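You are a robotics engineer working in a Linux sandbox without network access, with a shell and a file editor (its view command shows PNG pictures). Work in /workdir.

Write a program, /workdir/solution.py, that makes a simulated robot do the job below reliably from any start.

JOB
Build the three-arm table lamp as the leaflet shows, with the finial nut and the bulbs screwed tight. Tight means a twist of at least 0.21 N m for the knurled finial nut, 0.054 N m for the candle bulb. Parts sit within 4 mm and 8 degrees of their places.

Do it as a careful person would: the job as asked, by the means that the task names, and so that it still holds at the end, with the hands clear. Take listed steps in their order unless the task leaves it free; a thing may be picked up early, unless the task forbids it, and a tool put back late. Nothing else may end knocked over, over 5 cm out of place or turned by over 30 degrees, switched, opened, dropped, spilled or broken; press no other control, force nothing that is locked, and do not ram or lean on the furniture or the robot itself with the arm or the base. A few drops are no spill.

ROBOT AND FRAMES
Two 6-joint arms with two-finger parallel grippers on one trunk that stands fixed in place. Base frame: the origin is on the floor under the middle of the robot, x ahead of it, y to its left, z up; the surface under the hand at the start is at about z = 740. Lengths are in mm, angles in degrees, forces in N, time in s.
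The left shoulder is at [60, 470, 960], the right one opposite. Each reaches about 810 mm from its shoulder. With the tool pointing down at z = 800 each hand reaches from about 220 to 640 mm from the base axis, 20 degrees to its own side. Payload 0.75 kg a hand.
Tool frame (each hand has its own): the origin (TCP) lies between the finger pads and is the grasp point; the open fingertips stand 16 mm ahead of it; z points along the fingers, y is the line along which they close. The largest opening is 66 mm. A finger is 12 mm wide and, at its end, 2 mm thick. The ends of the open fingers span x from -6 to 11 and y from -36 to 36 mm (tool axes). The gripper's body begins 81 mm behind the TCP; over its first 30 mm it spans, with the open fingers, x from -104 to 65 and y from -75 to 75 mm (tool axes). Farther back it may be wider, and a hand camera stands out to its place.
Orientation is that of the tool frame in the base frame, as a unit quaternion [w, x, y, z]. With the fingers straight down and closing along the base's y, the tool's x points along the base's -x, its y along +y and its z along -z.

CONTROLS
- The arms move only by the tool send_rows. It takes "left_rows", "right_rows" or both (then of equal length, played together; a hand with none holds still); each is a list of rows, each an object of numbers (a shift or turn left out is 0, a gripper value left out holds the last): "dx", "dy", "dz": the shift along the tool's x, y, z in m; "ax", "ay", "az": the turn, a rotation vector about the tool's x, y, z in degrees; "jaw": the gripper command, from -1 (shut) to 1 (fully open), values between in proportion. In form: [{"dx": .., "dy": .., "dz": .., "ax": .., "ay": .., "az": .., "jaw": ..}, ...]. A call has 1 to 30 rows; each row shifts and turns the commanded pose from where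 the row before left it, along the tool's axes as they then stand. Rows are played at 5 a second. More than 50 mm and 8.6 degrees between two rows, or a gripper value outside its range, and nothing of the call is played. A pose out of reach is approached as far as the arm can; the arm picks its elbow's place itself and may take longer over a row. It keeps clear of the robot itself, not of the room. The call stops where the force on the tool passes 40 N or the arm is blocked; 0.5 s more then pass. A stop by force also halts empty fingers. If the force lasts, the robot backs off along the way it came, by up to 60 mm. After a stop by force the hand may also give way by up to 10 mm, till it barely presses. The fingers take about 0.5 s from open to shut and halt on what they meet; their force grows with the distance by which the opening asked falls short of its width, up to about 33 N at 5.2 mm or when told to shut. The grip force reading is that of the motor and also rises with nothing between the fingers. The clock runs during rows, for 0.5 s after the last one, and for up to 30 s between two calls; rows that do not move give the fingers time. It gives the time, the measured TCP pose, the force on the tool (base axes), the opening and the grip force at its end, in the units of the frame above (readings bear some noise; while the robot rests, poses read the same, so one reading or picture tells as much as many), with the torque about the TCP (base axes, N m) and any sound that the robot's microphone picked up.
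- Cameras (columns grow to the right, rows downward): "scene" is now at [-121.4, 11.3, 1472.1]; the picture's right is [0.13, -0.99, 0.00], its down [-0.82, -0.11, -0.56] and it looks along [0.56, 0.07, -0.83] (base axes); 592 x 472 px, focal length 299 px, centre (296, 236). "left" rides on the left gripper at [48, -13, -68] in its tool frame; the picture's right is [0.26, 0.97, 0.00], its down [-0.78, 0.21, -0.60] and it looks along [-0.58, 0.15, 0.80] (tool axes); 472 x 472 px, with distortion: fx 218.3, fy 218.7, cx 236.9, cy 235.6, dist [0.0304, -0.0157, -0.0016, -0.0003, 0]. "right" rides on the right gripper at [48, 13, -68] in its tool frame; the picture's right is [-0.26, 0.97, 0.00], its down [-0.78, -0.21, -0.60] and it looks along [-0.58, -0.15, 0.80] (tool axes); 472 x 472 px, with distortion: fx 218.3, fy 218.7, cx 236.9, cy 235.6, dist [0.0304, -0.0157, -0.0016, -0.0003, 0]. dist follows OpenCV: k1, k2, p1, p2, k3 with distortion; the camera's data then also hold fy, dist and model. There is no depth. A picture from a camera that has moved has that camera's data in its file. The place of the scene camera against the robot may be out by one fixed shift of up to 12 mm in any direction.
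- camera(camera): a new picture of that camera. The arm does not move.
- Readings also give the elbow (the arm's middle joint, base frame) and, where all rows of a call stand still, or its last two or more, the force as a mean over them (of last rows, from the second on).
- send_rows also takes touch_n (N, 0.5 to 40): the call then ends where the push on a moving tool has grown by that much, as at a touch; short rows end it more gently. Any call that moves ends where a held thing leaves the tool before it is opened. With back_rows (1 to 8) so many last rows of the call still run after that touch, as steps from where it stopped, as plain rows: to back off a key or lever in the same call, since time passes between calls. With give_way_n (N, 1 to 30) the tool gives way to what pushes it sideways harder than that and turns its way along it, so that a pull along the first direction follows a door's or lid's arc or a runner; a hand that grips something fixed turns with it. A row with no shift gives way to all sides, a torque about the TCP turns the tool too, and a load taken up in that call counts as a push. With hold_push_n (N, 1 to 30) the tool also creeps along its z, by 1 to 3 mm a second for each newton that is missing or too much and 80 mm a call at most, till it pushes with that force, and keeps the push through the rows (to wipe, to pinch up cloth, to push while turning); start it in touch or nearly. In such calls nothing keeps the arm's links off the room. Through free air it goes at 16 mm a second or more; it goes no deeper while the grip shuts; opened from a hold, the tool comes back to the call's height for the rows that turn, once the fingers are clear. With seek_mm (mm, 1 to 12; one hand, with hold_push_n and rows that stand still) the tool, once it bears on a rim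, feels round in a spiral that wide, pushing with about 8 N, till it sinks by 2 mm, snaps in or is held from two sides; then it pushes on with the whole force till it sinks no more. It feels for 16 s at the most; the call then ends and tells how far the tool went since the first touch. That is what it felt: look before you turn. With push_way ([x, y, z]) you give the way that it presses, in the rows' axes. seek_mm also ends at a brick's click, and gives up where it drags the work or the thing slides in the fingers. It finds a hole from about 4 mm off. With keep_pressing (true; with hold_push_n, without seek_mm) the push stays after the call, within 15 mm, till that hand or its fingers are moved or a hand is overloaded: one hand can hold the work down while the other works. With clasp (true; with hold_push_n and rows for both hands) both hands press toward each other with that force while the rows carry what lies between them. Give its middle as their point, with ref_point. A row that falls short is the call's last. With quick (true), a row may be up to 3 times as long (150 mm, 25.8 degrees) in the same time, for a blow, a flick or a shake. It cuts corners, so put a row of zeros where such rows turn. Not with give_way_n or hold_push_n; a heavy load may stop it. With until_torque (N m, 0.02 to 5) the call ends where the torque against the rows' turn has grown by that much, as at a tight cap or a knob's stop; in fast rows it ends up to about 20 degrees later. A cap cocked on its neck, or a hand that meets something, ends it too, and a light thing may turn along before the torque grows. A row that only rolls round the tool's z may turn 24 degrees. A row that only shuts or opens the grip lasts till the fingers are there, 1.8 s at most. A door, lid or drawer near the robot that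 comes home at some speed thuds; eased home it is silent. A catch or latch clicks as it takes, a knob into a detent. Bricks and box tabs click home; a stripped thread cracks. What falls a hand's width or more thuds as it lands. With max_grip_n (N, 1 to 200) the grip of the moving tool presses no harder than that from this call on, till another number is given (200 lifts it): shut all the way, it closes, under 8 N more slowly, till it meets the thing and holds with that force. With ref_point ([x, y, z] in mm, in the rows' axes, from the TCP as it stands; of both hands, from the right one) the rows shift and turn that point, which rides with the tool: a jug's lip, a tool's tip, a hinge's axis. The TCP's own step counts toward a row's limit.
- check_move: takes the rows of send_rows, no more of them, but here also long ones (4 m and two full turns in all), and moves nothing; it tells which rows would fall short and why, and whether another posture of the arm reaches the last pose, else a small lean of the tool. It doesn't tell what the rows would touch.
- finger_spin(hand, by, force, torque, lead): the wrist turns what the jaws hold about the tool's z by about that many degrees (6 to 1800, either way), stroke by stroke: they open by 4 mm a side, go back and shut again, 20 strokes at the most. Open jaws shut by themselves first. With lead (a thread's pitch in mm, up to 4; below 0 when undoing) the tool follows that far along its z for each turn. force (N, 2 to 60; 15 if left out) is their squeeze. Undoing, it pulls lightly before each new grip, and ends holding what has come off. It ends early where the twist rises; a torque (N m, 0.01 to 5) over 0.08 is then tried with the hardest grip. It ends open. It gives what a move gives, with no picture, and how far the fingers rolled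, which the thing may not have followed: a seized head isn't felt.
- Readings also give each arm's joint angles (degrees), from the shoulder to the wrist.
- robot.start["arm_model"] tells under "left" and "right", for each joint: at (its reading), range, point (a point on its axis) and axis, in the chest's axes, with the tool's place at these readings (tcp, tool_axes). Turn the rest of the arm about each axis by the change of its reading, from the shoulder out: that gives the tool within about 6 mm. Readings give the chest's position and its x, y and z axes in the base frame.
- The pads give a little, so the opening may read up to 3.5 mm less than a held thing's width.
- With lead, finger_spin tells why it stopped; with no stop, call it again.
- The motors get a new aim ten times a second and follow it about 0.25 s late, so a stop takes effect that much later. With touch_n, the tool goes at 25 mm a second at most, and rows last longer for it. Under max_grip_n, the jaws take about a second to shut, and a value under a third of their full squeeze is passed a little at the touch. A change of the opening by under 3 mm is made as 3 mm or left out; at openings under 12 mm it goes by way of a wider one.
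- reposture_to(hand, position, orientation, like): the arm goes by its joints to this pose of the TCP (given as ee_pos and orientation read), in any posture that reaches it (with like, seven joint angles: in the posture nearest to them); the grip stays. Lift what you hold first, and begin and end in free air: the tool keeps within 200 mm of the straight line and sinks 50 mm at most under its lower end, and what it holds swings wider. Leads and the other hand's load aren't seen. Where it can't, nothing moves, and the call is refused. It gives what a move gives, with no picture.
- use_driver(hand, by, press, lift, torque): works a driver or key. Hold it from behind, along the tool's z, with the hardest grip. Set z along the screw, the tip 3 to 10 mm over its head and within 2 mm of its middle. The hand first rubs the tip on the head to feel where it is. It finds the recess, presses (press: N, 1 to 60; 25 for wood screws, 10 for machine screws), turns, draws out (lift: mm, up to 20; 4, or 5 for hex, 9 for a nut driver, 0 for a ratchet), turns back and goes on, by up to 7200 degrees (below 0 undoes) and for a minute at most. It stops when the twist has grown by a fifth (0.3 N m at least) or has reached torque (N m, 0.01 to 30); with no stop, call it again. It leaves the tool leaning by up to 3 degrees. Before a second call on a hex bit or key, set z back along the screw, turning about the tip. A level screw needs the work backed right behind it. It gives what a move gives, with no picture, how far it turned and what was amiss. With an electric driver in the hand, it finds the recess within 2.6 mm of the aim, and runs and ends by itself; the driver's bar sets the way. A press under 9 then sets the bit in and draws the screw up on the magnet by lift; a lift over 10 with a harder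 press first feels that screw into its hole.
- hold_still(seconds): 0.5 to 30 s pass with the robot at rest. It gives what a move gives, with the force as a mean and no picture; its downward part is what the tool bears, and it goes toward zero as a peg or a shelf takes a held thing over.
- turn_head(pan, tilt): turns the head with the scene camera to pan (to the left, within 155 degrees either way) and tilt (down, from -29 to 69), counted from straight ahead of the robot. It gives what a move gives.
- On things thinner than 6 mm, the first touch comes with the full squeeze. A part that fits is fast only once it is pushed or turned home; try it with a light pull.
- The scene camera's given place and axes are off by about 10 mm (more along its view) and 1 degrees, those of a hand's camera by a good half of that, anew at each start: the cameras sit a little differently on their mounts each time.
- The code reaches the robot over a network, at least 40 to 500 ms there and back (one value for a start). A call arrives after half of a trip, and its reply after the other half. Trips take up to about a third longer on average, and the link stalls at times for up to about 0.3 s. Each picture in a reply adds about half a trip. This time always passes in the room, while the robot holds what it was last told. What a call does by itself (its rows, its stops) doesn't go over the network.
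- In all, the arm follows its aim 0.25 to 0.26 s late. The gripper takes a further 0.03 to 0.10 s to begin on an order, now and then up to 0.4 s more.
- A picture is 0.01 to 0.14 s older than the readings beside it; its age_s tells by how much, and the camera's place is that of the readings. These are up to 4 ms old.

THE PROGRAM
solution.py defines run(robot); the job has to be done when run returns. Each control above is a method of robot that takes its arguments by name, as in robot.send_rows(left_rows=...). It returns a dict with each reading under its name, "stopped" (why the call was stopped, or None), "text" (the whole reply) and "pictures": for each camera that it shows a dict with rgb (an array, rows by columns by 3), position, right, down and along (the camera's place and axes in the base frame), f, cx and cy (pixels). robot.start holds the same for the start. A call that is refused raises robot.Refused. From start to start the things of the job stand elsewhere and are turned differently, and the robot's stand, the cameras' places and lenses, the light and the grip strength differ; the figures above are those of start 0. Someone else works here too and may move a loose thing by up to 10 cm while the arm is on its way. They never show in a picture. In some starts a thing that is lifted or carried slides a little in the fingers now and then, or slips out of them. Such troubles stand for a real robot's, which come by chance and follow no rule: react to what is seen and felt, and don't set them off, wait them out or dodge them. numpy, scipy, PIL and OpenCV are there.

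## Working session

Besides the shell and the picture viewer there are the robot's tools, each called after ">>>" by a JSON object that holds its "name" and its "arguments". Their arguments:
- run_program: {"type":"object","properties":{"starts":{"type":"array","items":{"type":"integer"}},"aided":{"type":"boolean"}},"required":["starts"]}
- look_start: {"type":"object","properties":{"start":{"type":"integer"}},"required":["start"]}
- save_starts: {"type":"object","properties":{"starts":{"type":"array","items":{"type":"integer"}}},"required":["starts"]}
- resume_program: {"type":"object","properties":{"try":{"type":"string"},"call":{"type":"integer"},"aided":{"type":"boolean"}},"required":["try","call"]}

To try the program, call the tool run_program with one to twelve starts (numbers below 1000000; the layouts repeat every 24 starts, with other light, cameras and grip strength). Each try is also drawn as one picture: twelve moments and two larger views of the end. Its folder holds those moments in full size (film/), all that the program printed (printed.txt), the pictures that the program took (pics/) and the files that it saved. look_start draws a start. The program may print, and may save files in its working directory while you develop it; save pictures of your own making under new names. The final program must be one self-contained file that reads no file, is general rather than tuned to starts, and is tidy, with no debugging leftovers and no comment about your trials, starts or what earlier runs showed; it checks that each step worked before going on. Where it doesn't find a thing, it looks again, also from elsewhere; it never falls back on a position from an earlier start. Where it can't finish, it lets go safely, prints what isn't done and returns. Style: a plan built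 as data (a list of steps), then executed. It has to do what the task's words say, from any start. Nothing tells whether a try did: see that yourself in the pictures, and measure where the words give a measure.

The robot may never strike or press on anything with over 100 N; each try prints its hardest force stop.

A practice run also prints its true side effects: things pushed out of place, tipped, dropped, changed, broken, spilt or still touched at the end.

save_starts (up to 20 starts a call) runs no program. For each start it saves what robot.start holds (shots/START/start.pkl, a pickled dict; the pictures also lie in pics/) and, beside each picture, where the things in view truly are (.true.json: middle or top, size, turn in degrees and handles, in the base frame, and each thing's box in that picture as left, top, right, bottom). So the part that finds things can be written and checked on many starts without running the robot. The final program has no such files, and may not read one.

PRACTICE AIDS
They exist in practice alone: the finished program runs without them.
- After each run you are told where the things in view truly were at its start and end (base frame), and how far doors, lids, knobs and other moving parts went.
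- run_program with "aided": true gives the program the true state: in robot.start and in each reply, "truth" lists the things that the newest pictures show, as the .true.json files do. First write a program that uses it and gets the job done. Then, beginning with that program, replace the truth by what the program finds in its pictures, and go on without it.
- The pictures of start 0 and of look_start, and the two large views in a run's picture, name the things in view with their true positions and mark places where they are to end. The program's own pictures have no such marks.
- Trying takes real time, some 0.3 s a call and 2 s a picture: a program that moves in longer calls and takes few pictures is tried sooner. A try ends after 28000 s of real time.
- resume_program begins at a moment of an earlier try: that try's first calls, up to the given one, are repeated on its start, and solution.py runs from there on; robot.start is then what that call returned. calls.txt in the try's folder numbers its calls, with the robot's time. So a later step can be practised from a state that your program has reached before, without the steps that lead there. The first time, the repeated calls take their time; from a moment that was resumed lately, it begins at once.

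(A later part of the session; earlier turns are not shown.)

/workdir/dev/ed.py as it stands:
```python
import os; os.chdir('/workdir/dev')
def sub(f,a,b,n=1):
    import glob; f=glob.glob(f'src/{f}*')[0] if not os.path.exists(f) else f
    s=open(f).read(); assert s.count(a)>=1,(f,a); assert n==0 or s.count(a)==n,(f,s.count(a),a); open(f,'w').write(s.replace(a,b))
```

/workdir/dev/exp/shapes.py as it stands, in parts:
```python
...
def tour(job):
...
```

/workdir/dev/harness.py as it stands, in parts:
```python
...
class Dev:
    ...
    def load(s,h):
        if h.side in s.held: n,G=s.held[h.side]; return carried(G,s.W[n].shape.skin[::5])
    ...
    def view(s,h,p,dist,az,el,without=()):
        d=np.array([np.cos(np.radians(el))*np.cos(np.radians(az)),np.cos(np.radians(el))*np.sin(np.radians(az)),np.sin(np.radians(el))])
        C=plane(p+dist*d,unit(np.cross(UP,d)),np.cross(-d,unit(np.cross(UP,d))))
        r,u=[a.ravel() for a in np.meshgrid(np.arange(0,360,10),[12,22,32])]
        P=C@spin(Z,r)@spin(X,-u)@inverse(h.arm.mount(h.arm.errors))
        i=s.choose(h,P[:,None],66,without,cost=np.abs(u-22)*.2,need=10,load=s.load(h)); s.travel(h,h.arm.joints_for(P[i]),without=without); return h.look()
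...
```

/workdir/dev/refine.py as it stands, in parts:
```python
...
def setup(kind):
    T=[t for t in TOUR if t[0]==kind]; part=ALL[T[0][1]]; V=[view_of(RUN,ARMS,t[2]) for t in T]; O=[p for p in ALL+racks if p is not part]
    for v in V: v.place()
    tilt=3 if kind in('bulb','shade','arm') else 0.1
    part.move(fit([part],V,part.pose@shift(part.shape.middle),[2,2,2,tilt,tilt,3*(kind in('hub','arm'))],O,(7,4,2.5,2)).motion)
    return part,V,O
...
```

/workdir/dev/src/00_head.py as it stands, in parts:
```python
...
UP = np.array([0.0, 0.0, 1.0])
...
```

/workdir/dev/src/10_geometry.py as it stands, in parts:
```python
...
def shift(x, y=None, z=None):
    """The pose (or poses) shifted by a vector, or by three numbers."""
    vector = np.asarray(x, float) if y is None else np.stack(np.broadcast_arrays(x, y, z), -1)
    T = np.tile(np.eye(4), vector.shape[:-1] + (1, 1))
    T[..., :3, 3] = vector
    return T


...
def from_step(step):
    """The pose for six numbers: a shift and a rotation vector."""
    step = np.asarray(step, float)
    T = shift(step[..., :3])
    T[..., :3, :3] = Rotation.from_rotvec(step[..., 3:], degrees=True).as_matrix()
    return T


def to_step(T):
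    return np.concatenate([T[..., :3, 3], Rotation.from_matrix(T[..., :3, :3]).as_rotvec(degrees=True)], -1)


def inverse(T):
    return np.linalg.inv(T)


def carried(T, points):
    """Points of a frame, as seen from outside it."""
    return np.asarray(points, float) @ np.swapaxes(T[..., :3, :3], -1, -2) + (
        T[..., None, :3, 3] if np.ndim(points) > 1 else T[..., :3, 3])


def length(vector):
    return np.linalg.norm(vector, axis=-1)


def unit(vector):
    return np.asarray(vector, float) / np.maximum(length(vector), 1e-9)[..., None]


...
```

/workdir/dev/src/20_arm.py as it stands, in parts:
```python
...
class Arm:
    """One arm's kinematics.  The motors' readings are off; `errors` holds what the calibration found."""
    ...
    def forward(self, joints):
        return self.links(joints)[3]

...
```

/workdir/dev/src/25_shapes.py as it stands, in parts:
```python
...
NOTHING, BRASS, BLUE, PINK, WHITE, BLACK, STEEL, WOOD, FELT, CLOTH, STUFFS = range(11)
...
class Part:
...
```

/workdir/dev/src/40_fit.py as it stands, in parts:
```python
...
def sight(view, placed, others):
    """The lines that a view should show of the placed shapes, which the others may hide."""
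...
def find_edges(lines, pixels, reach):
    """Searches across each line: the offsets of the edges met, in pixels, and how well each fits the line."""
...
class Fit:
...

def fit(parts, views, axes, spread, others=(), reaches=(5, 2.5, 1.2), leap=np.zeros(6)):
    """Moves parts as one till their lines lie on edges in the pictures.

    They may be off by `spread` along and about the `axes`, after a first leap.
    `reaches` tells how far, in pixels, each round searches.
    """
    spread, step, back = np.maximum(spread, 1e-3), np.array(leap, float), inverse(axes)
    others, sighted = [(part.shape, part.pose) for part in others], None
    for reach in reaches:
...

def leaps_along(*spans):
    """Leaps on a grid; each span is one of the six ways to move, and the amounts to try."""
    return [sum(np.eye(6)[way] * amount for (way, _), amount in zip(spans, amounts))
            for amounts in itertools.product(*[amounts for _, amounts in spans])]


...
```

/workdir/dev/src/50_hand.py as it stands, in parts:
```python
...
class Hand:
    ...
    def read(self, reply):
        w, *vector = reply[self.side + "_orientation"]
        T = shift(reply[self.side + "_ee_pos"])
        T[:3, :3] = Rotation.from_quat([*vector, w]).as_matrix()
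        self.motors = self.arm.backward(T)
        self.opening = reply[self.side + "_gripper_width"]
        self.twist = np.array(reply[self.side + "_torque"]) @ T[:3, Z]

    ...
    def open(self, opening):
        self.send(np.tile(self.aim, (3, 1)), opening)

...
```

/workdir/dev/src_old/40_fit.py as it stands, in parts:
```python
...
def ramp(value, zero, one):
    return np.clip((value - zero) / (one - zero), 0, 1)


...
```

```bash
cd /workdir/dev; export OPENBLAS_NUM_THREADS=1; python3 - <<'EOF'
exec(open('lib.py').read())
T=pickle.load(open('/workdir/runs/041_start0/tour.pkl','rb'))
for side in('left','right'):
    a=Arm(side); D=np.array([to_step(inverse(a.forward(t[3]))@a.forward(t[2][2])) for t in T if t[2][1]==side and t[2][0]<272]); W=np.array([t[4] for t in T if t[2][1]==side and t[2][0]<272])
    print(side,'mean',D.mean(0),'sd',D.std(0)); 
    P=np.array([t[2][2]-t[3] for t in T if t[2][1]==side and t[2][0]<272]); M=np.array([t[3] for t in T if t[2][1]==side and t[2][0]<272])
    Jinv=np.array([np.linalg.inv(to_step(inverse(a.forward(m))@a.forward(m+.01*np.eye(6))).T/.01) for m in M])
    R=P-Jinv@D.mean(0); print('  left over in joints',R.std(0),'by way',(R*W).mean(0))
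R=pickle.load(open('/workdir/runs/042_start0/stops.pkl','rb')); a=Arm('right')
for i in range(0,len(R),7):
    G=R[i:i+7]; e=np.array([r['a1']-r['m1'] for r in G]); d=G[0]['a1']-G[0]['a0']
    if G[0]['place']<3: print(G[0]['place'],G[0]['mode'],'dq',d[1:3],'q2',e[:,1],'q3',e[:,2],'q5',e[[0,3,6],4])
EOF
```

```text
left mean [ 0.77 -0.    0.57  0.    0.17  0.1 ] sd [0.73 0.57 0.48 0.06 0.05 0.08]
  left over in joints [0.06 0.12 0.23 0.18 0.16 0.25] by way [ 0.01 -0.08  0.11  0.02  0.03  0.05]
right mean [-0.26  0.24 -0.39 -0.1   0.17 -0.24] sd [0.54 0.67 0.55 0.06 0.06 0.07]
  left over in joints [0.08 0.07 0.13 0.19 0.11 0.19] by way [-0.03  0.06 -0.02  0.04  0.   -0.02]
0 (1, 1) dq [0.08 1.78] q2 [0.25 0.34 0.3  0.21 0.18 0.3  0.37] q3 [0.57 0.55 0.58 0.85 0.77 0.59 0.56] q5 [-0.34 -0.6  -0.24]
0 (3, 1) dq [0.08 1.78] q2 [-1.1  -0.94 -0.7  -0.71 -0.58 -0.48 -0.21] q3 [0.04 0.19 0.04 0.29 0.4  0.7  0.71] q5 [-0.11 -0.24 -0.39]
0 (8, 1) dq [0.08 1.78] q2 [0.27 0.1  0.23 0.19 0.25 0.3  0.15] q3 [0.62 0.72 0.56 0.4  0.6  0.63 0.89] q5 [-0.29 -0.25 -0.48]
0 (3, 6) dq [0.08 1.78] q2 [-1.21 -0.89 -0.85 -0.8  -0.62 -0.48 -0.28] q3 [0.97 0.8  0.58 0.91 0.93 0.83 0.6 ] q5 [-0.76 -0.75 -0.38]
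1 (1, 1) dq [-0.01  1.93] q2 [-1.48 -1.3  -1.24 -1.11 -1.02 -1.01 -0.76] q3 [1.21 1.11 1.2  0.79 0.93 1.08 1.06] q5 [-0.94 -0.82 -0.84]
1 (3, 1) dq [-0.01  1.93] q2 [-0.11  0.13  0.13  0.02 -0.04  0.   -0.08] q3 [1.2  0.8  0.48 0.76 1.14 0.82 0.96] q5 [-0.9  -0.64 -0.79]
1 (8, 1) dq [-0.01  1.93] q2 [-1.55 -1.33 -1.21 -1.05 -0.99 -0.84 -0.65] q3 [1.12 0.78 0.57 0.72 1.1  1.42 0.76] q5 [-1.11 -0.98 -0.97]
1 (3, 6) dq [-0.01  1.93] q2 [ 0.15  0.25  0.11  0.02 -0.04  0.02 -0.21] q3 [0.56 0.35 0.87 0.8  0.86 0.71 1.22] q5 [-0.64 -0.82 -1.25]
2 (1, 1) dq [0.75 1.21] q2 [0.42 0.61 0.43 0.43 0.29 0.4  0.38] q3 [0.46 0.4  0.47 0.4  0.53 0.31 0.37] q5 [-0.28 -0.26 -0.28]
2 (3, 1) dq [0.75 1.21] q2 [0.2  0.31 0.35 0.25 0.25 0.42 0.37] q3 [0.99 0.66 0.61 0.78 0.63 0.54 0.43] q5 [-0.93 -0.73 -0.38]
2 (8, 1) dq [0.75 1.21] q2 [0.52 0.34 0.53 0.35 0.35 0.27 0.34] q3 [0.45 0.56 0.45 0.47 0.69 0.73 1.01] q5 [-0.55 -0.33 -0.85]
2 (3, 6) dq [0.75 1.21] q2 [0.31 0.05 0.17 0.11 0.07 0.28 0.36] q3 [0.82 0.55 0.8  0.9  0.92 0.77 0.6 ] q5 [-0.63 -0.55 -0.49]
```

```bash
cd /workdir/dev; export OPENBLAS_NUM_THREADS=1; ls ../runs/*/log.pkl | tr '\n' ' ' | cut -c1-900; python3 - <<'EOF'
exec(open('lib.py').read())
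T=pickle.load(open('/workdir/runs/041_start0/tour.pkl','rb'))
for side in('left','right'):
    a=Arm(side); TT=[t for t in T if t[2][1]==side and t[2][0]<272]; D=np.array([to_step(inverse(a.forward(t[3]))@a.forward(t[2][2])) for t in TT]); R=np.array([a.forward(t[3])[:3,:3] for t in TT])
    d=np.einsum('nij,nj->ni',R,D[:,:3]-D[:,:3].mean(0)); print(side,'base sd',d.std(0),'mean',d.mean(0),'lag corr',np.mean(d[1:]*d[:-1],0)/d.var(0)); 
L=pickle.load(open('/workdir/runs/007_start0/log.pkl','rb'))
for e in L[3:9]:
    print(e['name'],{k:(v if k!='pictures' else {c:p['position'] for c,p in v.items()}) for k,v in e['r'].items() if k in('clock','right_ee_pos','right_joint angles','right_elbow','pictures','left_ee_pos','chest position')})
EOF
```

```text
../runs/004_start0/log.pkl ../runs/005_start0/log.pkl ../runs/006_start0/log.pkl ../runs/006_start1/log.pkl ../runs/006_start2/log.pkl ../runs/007_start0/log.pkl ../runs/007_start10/log.pkl ../runs/007_start13/log.pkl ../runs/007_start14/log.pkl ../runs/007_start19/log.pkl ../runs/007_start20/log.pkl ../runs/007_start21/log.pkl ../runs/007_start23/log.pkl ../runs/007_start3/log.pkl ../runs/007_start5/log.pkl ../runs/007_start6/log.pkl ../runs/007_start9/log.pkl ../runs/008_start0/log.pkl ../runs/009_start0/log.pkl ../runs/010_start0/log.pkl ../runs/010_start3/log.pkl ../runs/011_start0/log.pkl ../runs/012_start0/log.pkl ../runs/013_start0/log.pkl ../runs/014_start0/log.pkl ../runs/015_start0/log.pkl ../runs/016_start0/log.pkl ../runs/017_start0/log.pkl ../runs/018_start0/log.pkl ../runs/019_start0/log.pkl ../runs/020_start0/log.pkl ../runs/021_start0/log.pkl ../runs/022_start0/log.pkl ..
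left base sd [0.36 0.36 0.34] mean [-0.65  0.43 -0.33] lag corr [3.3  1.69 0.86]
right base sd [0.23 0.23 0.25] mean [ 0.81 -0.45  0.06] lag corr [12.8   4.01 -0.13]
camera {'pictures': {'right': array([ 451.7, -440. , 1050.6])}}
send_rows {'clock': 7.4, 'left_ee_pos': [514.5, 374.5, 1001.7], 'right_ee_pos': [513.5, -374.8, 1000.4], 'right_joint angles': [24.7, 26.6, 0.0, 69.7, -31.1, 94.4, -71.3], 'right_elbow': [231.0, -392.0, 1200.9], 'chest position': [-0.1, -0.1, 959.9], 'pictures': {}}
camera {'pictures': {'left': array([ 502. ,  378.4, 1083.4])}}
camera {'pictures': {'right': array([ 502.3, -379.8, 1084.2])}}
send_rows {'clock': 10.6, 'left_ee_pos': [407.6, 337.3, 991.9], 'right_ee_pos': [409.7, -333.9, 986.4], 'right_joint angles': [35.9, 9.7, 0.0, 97.1, -28.6, 84.9, -68.9], 'right_elbow': [148.0, -405.9, 1246.1], 'chest position': [-0.1, -0.1, 959.9], 'pictures': {}}
camera {'pictures': {'left': array([ 399.6,  347.4, 1073.7])}}
```

```bash
cd /workdir/dev; export OPENBLAS_NUM_THREADS=1; python3 - <<'EOF'
exec(open('lib.py').read())
T=pickle.load(open('/workdir/runs/041_start0/tour.pkl','rb'))
for side in('left','right'):
    a=Arm(side); TT=[t for t in T if t[2][1]==side and t[2][0]<272]; A=np.array([a.forward(t[3]) for t in TT]); B=np.array([a.forward(t[2][2]) for t in TT])
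    d=(B-A)[:,:3,3]; M=np.concatenate([A[:,:3,:3],np.tile(np.eye(3),(len(A),1,1))],2).reshape(-1,6); c=np.linalg.lstsq(M,d.ravel(),rcond=None)[0]; r=(d.ravel()-M@c).reshape(-1,3); print(side,c,r.std(0))
    w=Rotation.from_matrix(B[:,:3,:3]@A[:,:3,:3].transpose(0,2,1)).as_rotvec(degrees=True); c=np.linalg.lstsq(M,w.ravel(),rcond=None)[0]; print('  rot',c,(w.ravel()-M@c).reshape(-1,3).std(0))
R=pickle.load(open('/workdir/runs/042_start0/stops.pkl','rb')); a=Arm('right')
for i in range(0,len(R),7):
    G=R[i:i+7]; A=np.array([a.forward(r['a1']) for r in G]); B=np.array([r['T'] for r in G]); rad=unit((A[0,:3,3]-a.shoulder)*[1,1,0]); d=(B-A)[:,:3,3]
    f=lambda x:' '.join(f'{v:5.1f}' for v in x)
    print(G[0]['place'],G[0]['mode'],'rad',f(d@rad),'| tan',f(d@np.cross(UP,rad)),'| z',f(d[:,2]))
EOF
```

```text
left [ 0.08  0.05 -0.13 -0.61  0.42 -1.17] [0.2  0.2  0.21]
  rot [ 0.05  0.17  0.18  0.01 -0.01  0.11] [0.05 0.05 0.07]
right [ 0.13  0.28  0.03  0.83 -0.48  0.58] [0.17 0.16 0.23]
  rot [-0.04  0.18 -0.15  0.02 -0.01  0.12] [0.05 0.06 0.06]
0 (1, 1) rad   0.9   0.7   0.9   1.3   1.3   1.4   1.6 | tan   0.4   0.5   0.3   0.3   0.4   0.3   0.4 | z   5.1   5.8   5.5   6.2   5.5   5.6   6.0
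0 (3, 1) rad   0.2   0.4   0.3   0.5   0.9   1.5   1.6 | tan  -0.3   0.1   0.1   0.1   0.2   0.4   0.5 | z  -9.0  -6.9  -5.6  -4.4  -2.8  -0.5   1.9
0 (8, 1) rad   1.3   1.6   1.2   0.8   0.7   1.0   2.2 | tan  -0.2  -0.3  -0.6  -0.4  -0.2  -0.1   0.6 | z   5.5   4.6   4.9   3.8   5.3   5.9   5.8
0 (3, 6) rad   1.5   1.1   1.2   1.2   1.8   1.6   1.2 | tan   0.7   0.7   0.4   0.4   0.4   0.4   0.4 | z  -5.1  -3.2  -4.0  -1.9  -0.3   0.4   0.8
1 (1, 1) rad   2.5   2.1   1.9   1.2   1.3   1.9   1.8 | tan   0.6   0.8   0.7   0.9   0.9   0.9   0.6 | z  -7.5  -6.1  -5.1  -6.2  -4.7  -3.4  -1.0
1 (3, 1) rad   1.0   0.6   0.1   0.6   1.0   0.4   1.1 | tan  -1.2  -0.4  -0.3  -0.3  -0.0  -0.2  -0.4 | z   5.8   6.0   4.2   4.7   6.2   4.7   4.9
1 (8, 1) rad   1.7   1.1   0.5   0.3   0.9   1.6   0.3 | tan  -1.4  -1.4  -0.9  -0.1  -0.1  -0.3   0.5 | z  -9.2  -8.9  -9.0  -6.5  -3.9  -0.3  -2.2
1 (3, 6) rad  -0.2  -0.6   0.5   0.4   0.3   0.4   0.8 | tan   1.4   1.6   1.6   1.5   1.3   1.3   0.8 | z   4.9   4.8   6.5   5.2   4.7   4.7   5.0
2 (1, 1) rad   1.8   1.0   1.8   1.7   2.4   1.6   1.6 | tan   1.3   1.8   1.7   1.8   2.0   2.1   2.0 | z   4.7   5.3   4.7   4.4   4.2   3.8   3.8
2 (3, 1) rad   2.4   1.5   1.3   2.2   1.9   1.6   1.6 | tan   2.4   1.3   2.0   2.0   2.2   2.2   2.6 | z   5.9   4.9   4.8   5.1   4.4   4.9   4.1
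2 (8, 1) rad   0.8   2.0   0.8   1.8   2.0   2.8   3.4 | tan   2.3   2.2   2.8   2.4   2.6   2.5   2.9 | z   5.1   4.6   5.1   4.3   5.2   5.0   6.6
2 (3, 6) rad   2.5   2.9   2.5   3.4   3.6   3.3   2.3 | tan   2.6   2.5   2.5   2.7   2.7   2.8   3.2 | z   5.8   3.0   4.8   4.9   4.8   5.2   4.8
3 (1, 1) rad   3.3   4.1   3.9   4.2   3.3   2.5   3.4 | tan   1.3   1.3   1.2   1.2   1.5   1.4   0.7 | z   7.8   9.0   7.8   7.4   7.3   7.2   8.9
3 (3, 1) rad   3.2   3.3   2.6   3.4   2.9   3.4   4.6 | tan   1.0   1.0   1.4   0.9   1.3   1.0   0.8 | z   6.5   7.2   7.5   6.7   6.0   7.9   8.1
3 (8, 1) rad   2.8   3.4   3.1   2.6   2.7   2.2   2.3 | tan   1.0   1.0   0.7   1.1   1.0   1.7   1.8 | z   6.3   8.7   6.7   6.3   6.0   7.0   8.0
3 (3, 6) rad   1.3   1.7   1.0   1.1   1.6   1.2   2.7 | tan   2.7   2.7   2.7   2.5   2.6   2.5   1.9 | z   6.6   7.1   7.4   7.0   7.7   5.8   7.5
4 (1, 1) rad   1.7   1.5   0.9   1.5   2.2   1.6   2.2 | tan   3.7   3.6   3.7   3.5   3.7   3.6   3.6 | z  -3.0   0.2   0.8   2.1   3.8   3.8   5.7
4 (3, 1) rad   1.8   1.7   1.6   2.4   1.9   1.8   1.7 | tan   2.1   2.2   2.9   2.6   3.0   3.0   3.1 | z   4.9   5.2   6.5   6.3   6.4   5.3   5.3
4 (8, 1) rad   2.1   2.0   1.5   1.7   1.9   2.5   2.5 | tan   3.1   3.2   3.2   3.3   3.4   3.4   3.6 | z   5.5   6.2   4.5   4.4   5.8   7.0   6.2
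4 (3, 6) rad   2.1   2.8   3.0   2.8   2.8   2.6   2.1 | tan   2.3   2.6   2.3   2.6   2.8   3.7   3.6 | z   4.5   6.0   5.3   5.9   6.1   5.3   5.5
```

```bash
cd /workdir/dev; export OPENBLAS_NUM_THREADS=1; python3 - <<'EOF'
exec(open('ed.py').read())
s=open('src/40_fit.py').read(); a=s.index('def fit('); b=s.index('def leaps_along')
s=s[:a]+'''SWELL, SHAKE = 0.45, 0.3     # how far outlines may seem swollen, in pixels, and earlier pictures be out of place, in mm


def fit(parts, views, axes, spread, others=(), reaches=(5, 2.5, 1.2), leap=np.zeros(6)):
    """Moves parts as one till their lines lie on edges in the pictures, the last picture above all.

    They may be off by `spread` along and about the `axes`, after a first leap.
    `reaches` tells how far, in pixels, each round searches.
    """
    spread = np.r_[np.maximum(spread, 1e-3), SWELL, [SHAKE] * (3 * len(views) - 3), [1e-3] * 3]
    prior = np.r_[leap, np.zeros(len(spread) - 6)]
    unknown, back, nudges = prior.copy(), inverse(axes), 0.05 * np.vstack([np.zeros(6), np.eye(6)])
    others, sighted = [(part.shape, part.pose) for part in others], None
    for reach in reaches:
        motion = axes @ from_step(unknown[:6]) @ back
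        if sighted is None or length(to_step(back @ inverse(sighted) @ motion @ axes)) > 2.5:
            sighted, placed = motion, [(part.shape, motion @ part.pose) for part in parts]
            seen = [(7 + 3 * k, sight(view, placed, others)) for k, view in enumerate(views)]
        found = []
        for k, lines in seen:
            if len(lines.points) > 3:
                nudged = axes @ shift(unknown[k:k + 3]) @ from_step(unknown[:6] + nudges) @ back
                pixels = lines.view.pixels(carried(nudged @ inverse(sighted), lines.points))
                slopes = np.zeros((len(lines.points), len(spread)))
                slopes[:, :6] = np.sum((pixels[1:] - pixels[0]) * lines.normals, -1).T / 0.05
                slopes[:, 6], slopes[:, k:k + 3] = (lines.stuff == NOTHING) @ [-1, 1], slopes[:, :3]
                edges = find_edges(lines, pixels[0] + unknown[6] * slopes[:, 6:7] * lines.normals, reach + 1.5)
                found.append((slopes, *edges, np.full((len(slopes), 1), min(1, math.sqrt(CROWD / len(slopes))))))
        if not found:
            return Fit(np.zeros(6), np.eye(4), 0.0, 0)
        slopes, places, worth, share = map(np.vstack, zip(*found))
        change = np.zeros(len(spread))
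        for width in np.geomspace(reach, max(0.45, reach / 3.5), 6):
            miss = places - (slopes @ change)[:, None]
            pull = worth * np.exp(-0.5 * (miss / width) ** 2)
            pull *= share / (pull.sum(1, keepdims=True) + 0.25) / (2 * width) ** 2
            information = slopes.T @ (slopes * pull.sum(1, keepdims=True)) + np.diag(spread ** -2.0)
            change += np.linalg.solve(information, slopes.T @ (pull * miss).sum(1) - (unknown + change - prior) / spread ** 2)
        unknown += change
    met = (worth * np.exp(-0.5 * ((places - (slopes @ change)[:, None]) / 0.8) ** 2)).max(1)
    support = np.average(met, weights=np.where(slopes[:, 6], 1, 0.4)) * ramp(len(met), 10, 40)
    return Fit(unknown[:6], axes @ from_step(unknown[:6]) @ back, support, len(met))


'''+s[b:]
s=s.replace("def fit(","CROWD = 60\n\n\ndef fit(",1)
open('src/40_fit.py','w').write(s)
EOF
cat > t4.py <<'EOF'
exec(open('refine.py').read())
D={k:setup(k) for k in('stem','bead','hub','cover','nut','pan','shade','bulb','foot')}
for SWELL,CROWD in ((.01,1000),(.45,1000),(.45,60),(.9,60)):
  print('swell',SWELL,'crowd',CROWD); rng=np.random.default_rng(0)
  for kind,(part,V,O) in D.items():
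    E=[]
    for v in V:
        c=carried(part.pose,(0,0,160)) if kind=='foot' else part.middle
        if kind=='foot' and v.number>70: continue
        w=unit(c-v.eye); x=unit(np.cross(w,UP)); R=np.array([x,np.cross(w,x),w])
        for _ in range(2):
            off=rng.normal(0,1.5,3); P=Part(kind,shift(off)@part.pose); tl=.3 if kind=='foot' else 2
            f=fit([P],[v],shift(c+off),[1.5,1.5,1.5,tl,tl,0],O,(7,4,2,1.2)); E.append([*(R@(off+f.step[:3])),length(f.step[3:5]),f.support])
    E=np.array(E); print(f'  {kind:6s} rms',np.sqrt((E[:,:4]**2).mean(0)),'depth bias',E[:,2].mean().round(2),'sup',E[:,4].min().round(2),np.median(E[:,4]).round(2))
EOF
python3 t4.py
```

```text
swell 0.01 crowd 1000
  stem   rms [0.72 0.62 0.77 0.45] depth bias -0.31 sup 0.32 0.48
  bead   rms [0.16 0.34 1.04 1.31] depth bias -0.01 sup 0.22 0.31
  hub    rms [0.18 0.19 0.76 1.16] depth bias 0.43 sup 0.39 0.46
  cover  rms [0.09 0.14 0.31 0.55] depth bias 0.1 sup 0.29 0.44
  nut    rms [0.49 0.85 0.95 0.43] depth bias -0.54 sup 0.14 0.49
  pan    rms [0.32 0.3  0.63 0.89] depth bias 0.25 sup 0.3 0.49
  shade  rms [0.29 0.43 0.8  0.67] depth bias -0.15 sup 0.32 0.38
  bulb   rms [0.61 0.74 0.62 0.93] depth bias 0.17 sup 0.24 0.69
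  foot   rms [0.18 0.93 1.74 0.08] depth bias 0.17 sup 0.32 0.46
swell 0.45 crowd 1000
  stem   rms [0.72 0.63 0.73 0.48] depth bias -0.46 sup 0.33 0.48
  bead   rms [0.16 0.29 0.92 1.13] depth bias 0.19 sup 0.22 0.31
  hub    rms [0.19 0.2  0.68 1.19] depth bias 0.31 sup 0.4 0.47
  cover  rms [0.09 0.14 0.47 0.58] depth bias -0.05 sup 0.29 0.44
  nut    rms [0.49 0.83 1.16 0.42] depth bias -0.4 sup 0.13 0.49
  pan    rms [0.34 0.3  0.72 0.93] depth bias 0.23 sup 0.3 0.5
  shade  rms [0.28 0.44 0.82 0.65] depth bias -0.07 sup 0.35 0.39
  bulb   rms [0.53 0.75 0.9  0.82] depth bias 0.14 sup 0.41 0.69
  foot   rms [0.18 0.83 1.35 0.09] depth bias 0.42 sup 0.32 0.47
swell 0.45 crowd 60
  stem   rms [0.74 0.62 0.76 0.47] depth bias -0.44 sup 0.33 0.48
  bead   rms [0.16 0.3  0.94 1.12] depth bias 0.2 sup 0.22 0.32
  hub    rms [0.16 0.19 0.61 1.16] depth bias 0.27 sup 0.39 0.46
  cover  rms [0.09 0.15 0.49 0.58] depth bias -0.01 sup 0.3 0.44
  nut    rms [0.49 0.84 1.26 0.39] depth bias -0.39 sup 0.13 0.49
  pan    rms [0.84 0.3  0.84 0.86] depth bias 0.23 sup 0.18 0.5
  shade  rms [0.35 0.45 0.89 0.62] depth bias 0.02 sup 0.35 0.39
  bulb   rms [0.52 0.75 0.92 0.72] depth bias 0.12 sup 0.42 0.69
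  foot   rms [0.18 0.97 1.35 0.08] depth bias 0.38 sup 0.33 0.47
swell 0.9 crowd 60
  stem   rms [0.72 0.62 0.88 0.47] depth bias -0.5 sup 0.33 0.48
  bead   rms [0.18 0.28 1.05 0.98] depth bias 0.1 sup 0.21 0.32
  hub    rms [0.18 0.19 0.74 1.18] depth bias 0.25 sup 0.38 0.47
  cover  rms [0.09 0.15 0.6  0.59] depth bias -0.08 sup 0.29 0.44
  nut    rms [0.53 0.81 1.44 0.41] depth bias -0.32 sup 0.14 0.49
  pan    rms [0.85 0.3  0.99 0.92] depth bias 0.21 sup 0.19 0.5
  shade  rms [0.32 0.42 0.85 0.58] depth bias 0.01 sup 0.34 0.39
  bulb   rms [0.54 0.74 1.1  0.69] depth bias 0.18 sup 0.41 0.69
  foot   rms [0.2  1.22 1.32 0.09] depth bias 0.37 sup 0.32 0.47
```

```bash
cd /workdir/dev; wc -l src/*; cat src/00_head* src/10_geometry* src/20_arm*
```

```text
    21 src/00_head.py
    67 src/10_geometry.py
    85 src/20_arm.py
   262 src/25_shapes.py
    87 src/30_view.py
   119 src/35_calibrate.py
   134 src/40_fit.py
   150 src/42_find.py
   144 src/45_room.py
   114 src/50_hand.py
   145 src/55_grasp.py
   258 src/60_planner.py
   426 src/70_job.py
  2012 total
"""Builds the three-arm table lamp.  Lengths are in mm, angles in degrees, poses are 4x4 matrices."""
import functools
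import itertools
import math
from collections import Counter
from dataclasses import dataclass, replace

import cv2
import numpy as np
from scipy import ndimage
from scipy.spatial import ConvexHull, cKDTree
from scipy.spatial.transform import Rotation

cv2.setNumThreads(1)
X, Y, Z = 0, 1, 2
UP = np.array([0.0, 0.0, 1.0])


class Trouble(Exception):
    """A step did not work as meant."""


# ------------------------------------------------------------------ geometry

def spin(axis, degrees):
    """The pose (or poses) turned about one of the axes."""
    angle = np.radians(degrees)
    T = np.tile(np.eye(4), np.shape(angle) + (1, 1))
    i, j = (axis + 1) % 3, (axis + 2) % 3
    T[..., i, i] = T[..., j, j] = np.cos(angle)
    T[..., j, i], T[..., i, j] = np.sin(angle), -np.sin(angle)
    return T


def shift(x, y=None, z=None):
    """The pose (or poses) shifted by a vector, or by three numbers."""
    vector = np.asarray(x, float) if y is None else np.stack(np.broadcast_arrays(x, y, z), -1)
    T = np.tile(np.eye(4), vector.shape[:-1] + (1, 1))
    T[..., :3, 3] = vector
    return T


def turned_about(centre, degrees):
    """The motion (or motions) about the upright line through a point."""
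    return shift(centre) @ spin(Z, degrees) @ shift(-centre)


def from_step(step):
    """The pose for six numbers: a shift and a rotation vector."""
    step = np.asarray(step, float)
    T = shift(step[..., :3])
    T[..., :3, :3] = Rotation.from_rotvec(step[..., 3:], degrees=True).as_matrix()
    return T


def to_step(T):
    return np.concatenate([T[..., :3, 3], Rotation.from_matrix(T[..., :3, :3]).as_rotvec(degrees=True)], -1)


def inverse(T):
    return np.linalg.inv(T)


def carried(T, points):
    """Points of a frame, as seen from outside it."""
    return np.asarray(points, float) @ np.swapaxes(T[..., :3, :3], -1, -2) + (
        T[..., None, :3, 3] if np.ndim(points) > 1 else T[..., :3, 3])


def length(vector):
    return np.linalg.norm(vector, axis=-1)


def unit(vector):
    return np.asarray(vector, float) / np.maximum(length(vector), 1e-9)[..., None]


def angle_between(a, b):
    return np.degrees(np.arccos(np.clip(np.sum(unit(a) * unit(b), -1), -1, 1)))


def bearing(vector):
    return np.degrees(np.arctan2(vector[..., Y], vector[..., X]))


def wrapped(degrees, period=360.0):
    return (degrees + period / 2) % period - period / 2


# ------------------------------------------------------------------ the arms

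UPPER_ARM, FOREARM, HAND, CRANK = 305.94, 300.0, 199.7, 11.31
JOINT_RANGE = np.array([[-100, -70, 22, -150, 12, -168], [110, 66, 170, 150, 121, 168]], float)
FLANGE_TO_TOOL = shift(HAND, 0, 0) @ spin(Y, 90)

# A finger's cross sections in the tool frame: z, x from and to, y from and to beyond half the opening.
FINGER = np.array([[16.3, -1.5, 8.4, 0, 2.1], [0, -6.5, 12, 1, 7.5], [-20, -13.8, 16.2, 3.1, 17.4],
                   [-40, -21.6, 21, 5.4, 24.2], [-50, -26, 28.5, 6, 25.5], [-80, -28, 29, 6, 27]])


def finger_walls(upper, lower):
    """The planes round the finger between two cross sections, as normals and offsets."""
    slope = (upper - lower)[1:] / (upper[0] - lower[0])
    normals = np.array([[-1, 0, slope[0]], [1, 0, -slope[1]], [0, -1, slope[2]], [0, 1, -slope[3]], UP, -UP])
    offsets = np.r_[upper[1:] * [-1, 1, -1, 1] + normals[:4, Z] * upper[0], upper[0], -lower[0]]
    return normals, offsets


FINGER_WALLS = [finger_walls(*pair) for pair in zip(FINGER, FINGER[1:])]


class Arm:
    """One arm's kinematics.  The motors' readings are off; `errors` holds what the calibration found."""

    # Spread of the errors: six joint offsets, the camera's shift and turn, the arm's shift and lean on its stand.
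    SPREAD = np.array([2, 0.5, 0.5, 4, 4, 4, 6, 6, 6, 0.35, 0.35, 0.35, 2.5, 2.5, 2.5, 0.35, 0.35])

    def __init__(self, side):
        self.side = side
        mirror = 1 if side == "right" else -1
        self.shoulder = np.array([60.0, -470.0 * mirror, 960.0])
        self.signs = np.array([mirror, 1, 1, mirror, 1, mirror])
        self.given_mount = shift(47.6, 12.7 * mirror, -67.6) @ spin(Z, 15 * mirror) @ spin(Y, -36.8) @ spin(Z, 90)
        self.errors, self.balance = np.zeros(len(self.SPREAD)), np.ones(3, np.float32)
        self.level = np.eye(4)

    def links(self, joints):
        """Frames of the shoulder, elbow, wrist and tool at these joint angles."""
        a = np.moveaxis(np.asarray(joints, float) * self.signs, -1, 0)
        shoulder = shift(self.shoulder) @ spin(Z, a[0]) @ spin(Y, a[1] + CRANK)
        elbow = shoulder @ shift(0, 0, UPPER_ARM) @ spin(Y, a[2] - CRANK - 90)
        wrist = elbow @ shift(FOREARM, 0, 0) @ spin(X, a[3])
        return shoulder, elbow, wrist, wrist @ spin(Y, a[4]) @ spin(X, a[5]) @ FLANGE_TO_TOOL

    def forward(self, joints):
        return self.links(joints)[3]

    def backward(self, T):
        """Joint angles for tool poses, wrist bent downward; NaN where they are out of reach."""
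        wrist = T[..., :3, 3] - HAND * T[..., :3, Z] - self.shoulder
        span = length(wrist)
        with np.errstate(invalid="ignore"):
            rise = np.degrees(np.arccos((UPPER_ARM ** 2 + span ** 2 - FOREARM ** 2) / (2 * UPPER_ARM * span)))
            bend = np.degrees(np.arccos((UPPER_ARM ** 2 + FOREARM ** 2 - span ** 2) / (2 * UPPER_ARM * FOREARM)))
        q1, q2, q3 = bearing(wrist), angle_between(wrist, UP) - rise - CRANK, 180 - bend + CRANK
        M = spin(Y, 90 - q2 - q3) @ spin(Z, -q1) @ T @ spin(Y, -90)
        q4, q6 = np.arctan2(M[..., 1, 0], -M[..., 2, 0]), np.arctan2(M[..., 0, 1], M[..., 0, 2])
        q5 = np.arccos(np.clip(M[..., 0, 0], -1, 1))
        return np.stack([q1, q2, q3, *np.degrees([q4, q5, q6])], -1) * self.signs

    def stand(self, errors):
        """Takes poses from where the arm believes them to where they are."""
        lean = spin(X, errors[..., 15]) @ spin(Y, errors[..., 16])
        return self.level @ shift(self.shoulder + errors[..., 12:15]) @ lean @ shift(-self.shoulder)

    def tool(self, joints):
        """Where the tool truly is at these readings."""
        return self.stand(self.errors) @ self.forward(joints + self.errors[:6])

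    def joints_for(self, T):
        """The readings at which the tool truly has these poses; NaN beyond the joints' range."""
        joints = self.backward(inverse(self.stand(self.errors)) @ T) - self.errors[:6]
        fits = ((joints >= JOINT_RANGE[0]) & (joints <= JOINT_RANGE[1])).all(-1)
        return np.where(fits[..., None], joints, np.nan)

    def mount(self, errors):
        """The camera's pose in the tool frame."""
        askew = spin(X, errors[..., 9]) @ spin(Y, errors[..., 10]) @ spin(Z, errors[..., 11])
        return shift(errors[..., 6:9]) @ self.given_mount @ askew

    def camera(self, joints, errors):
        return self.stand(errors) @ self.forward(joints + errors[..., :6]) @ self.mount(errors)
```

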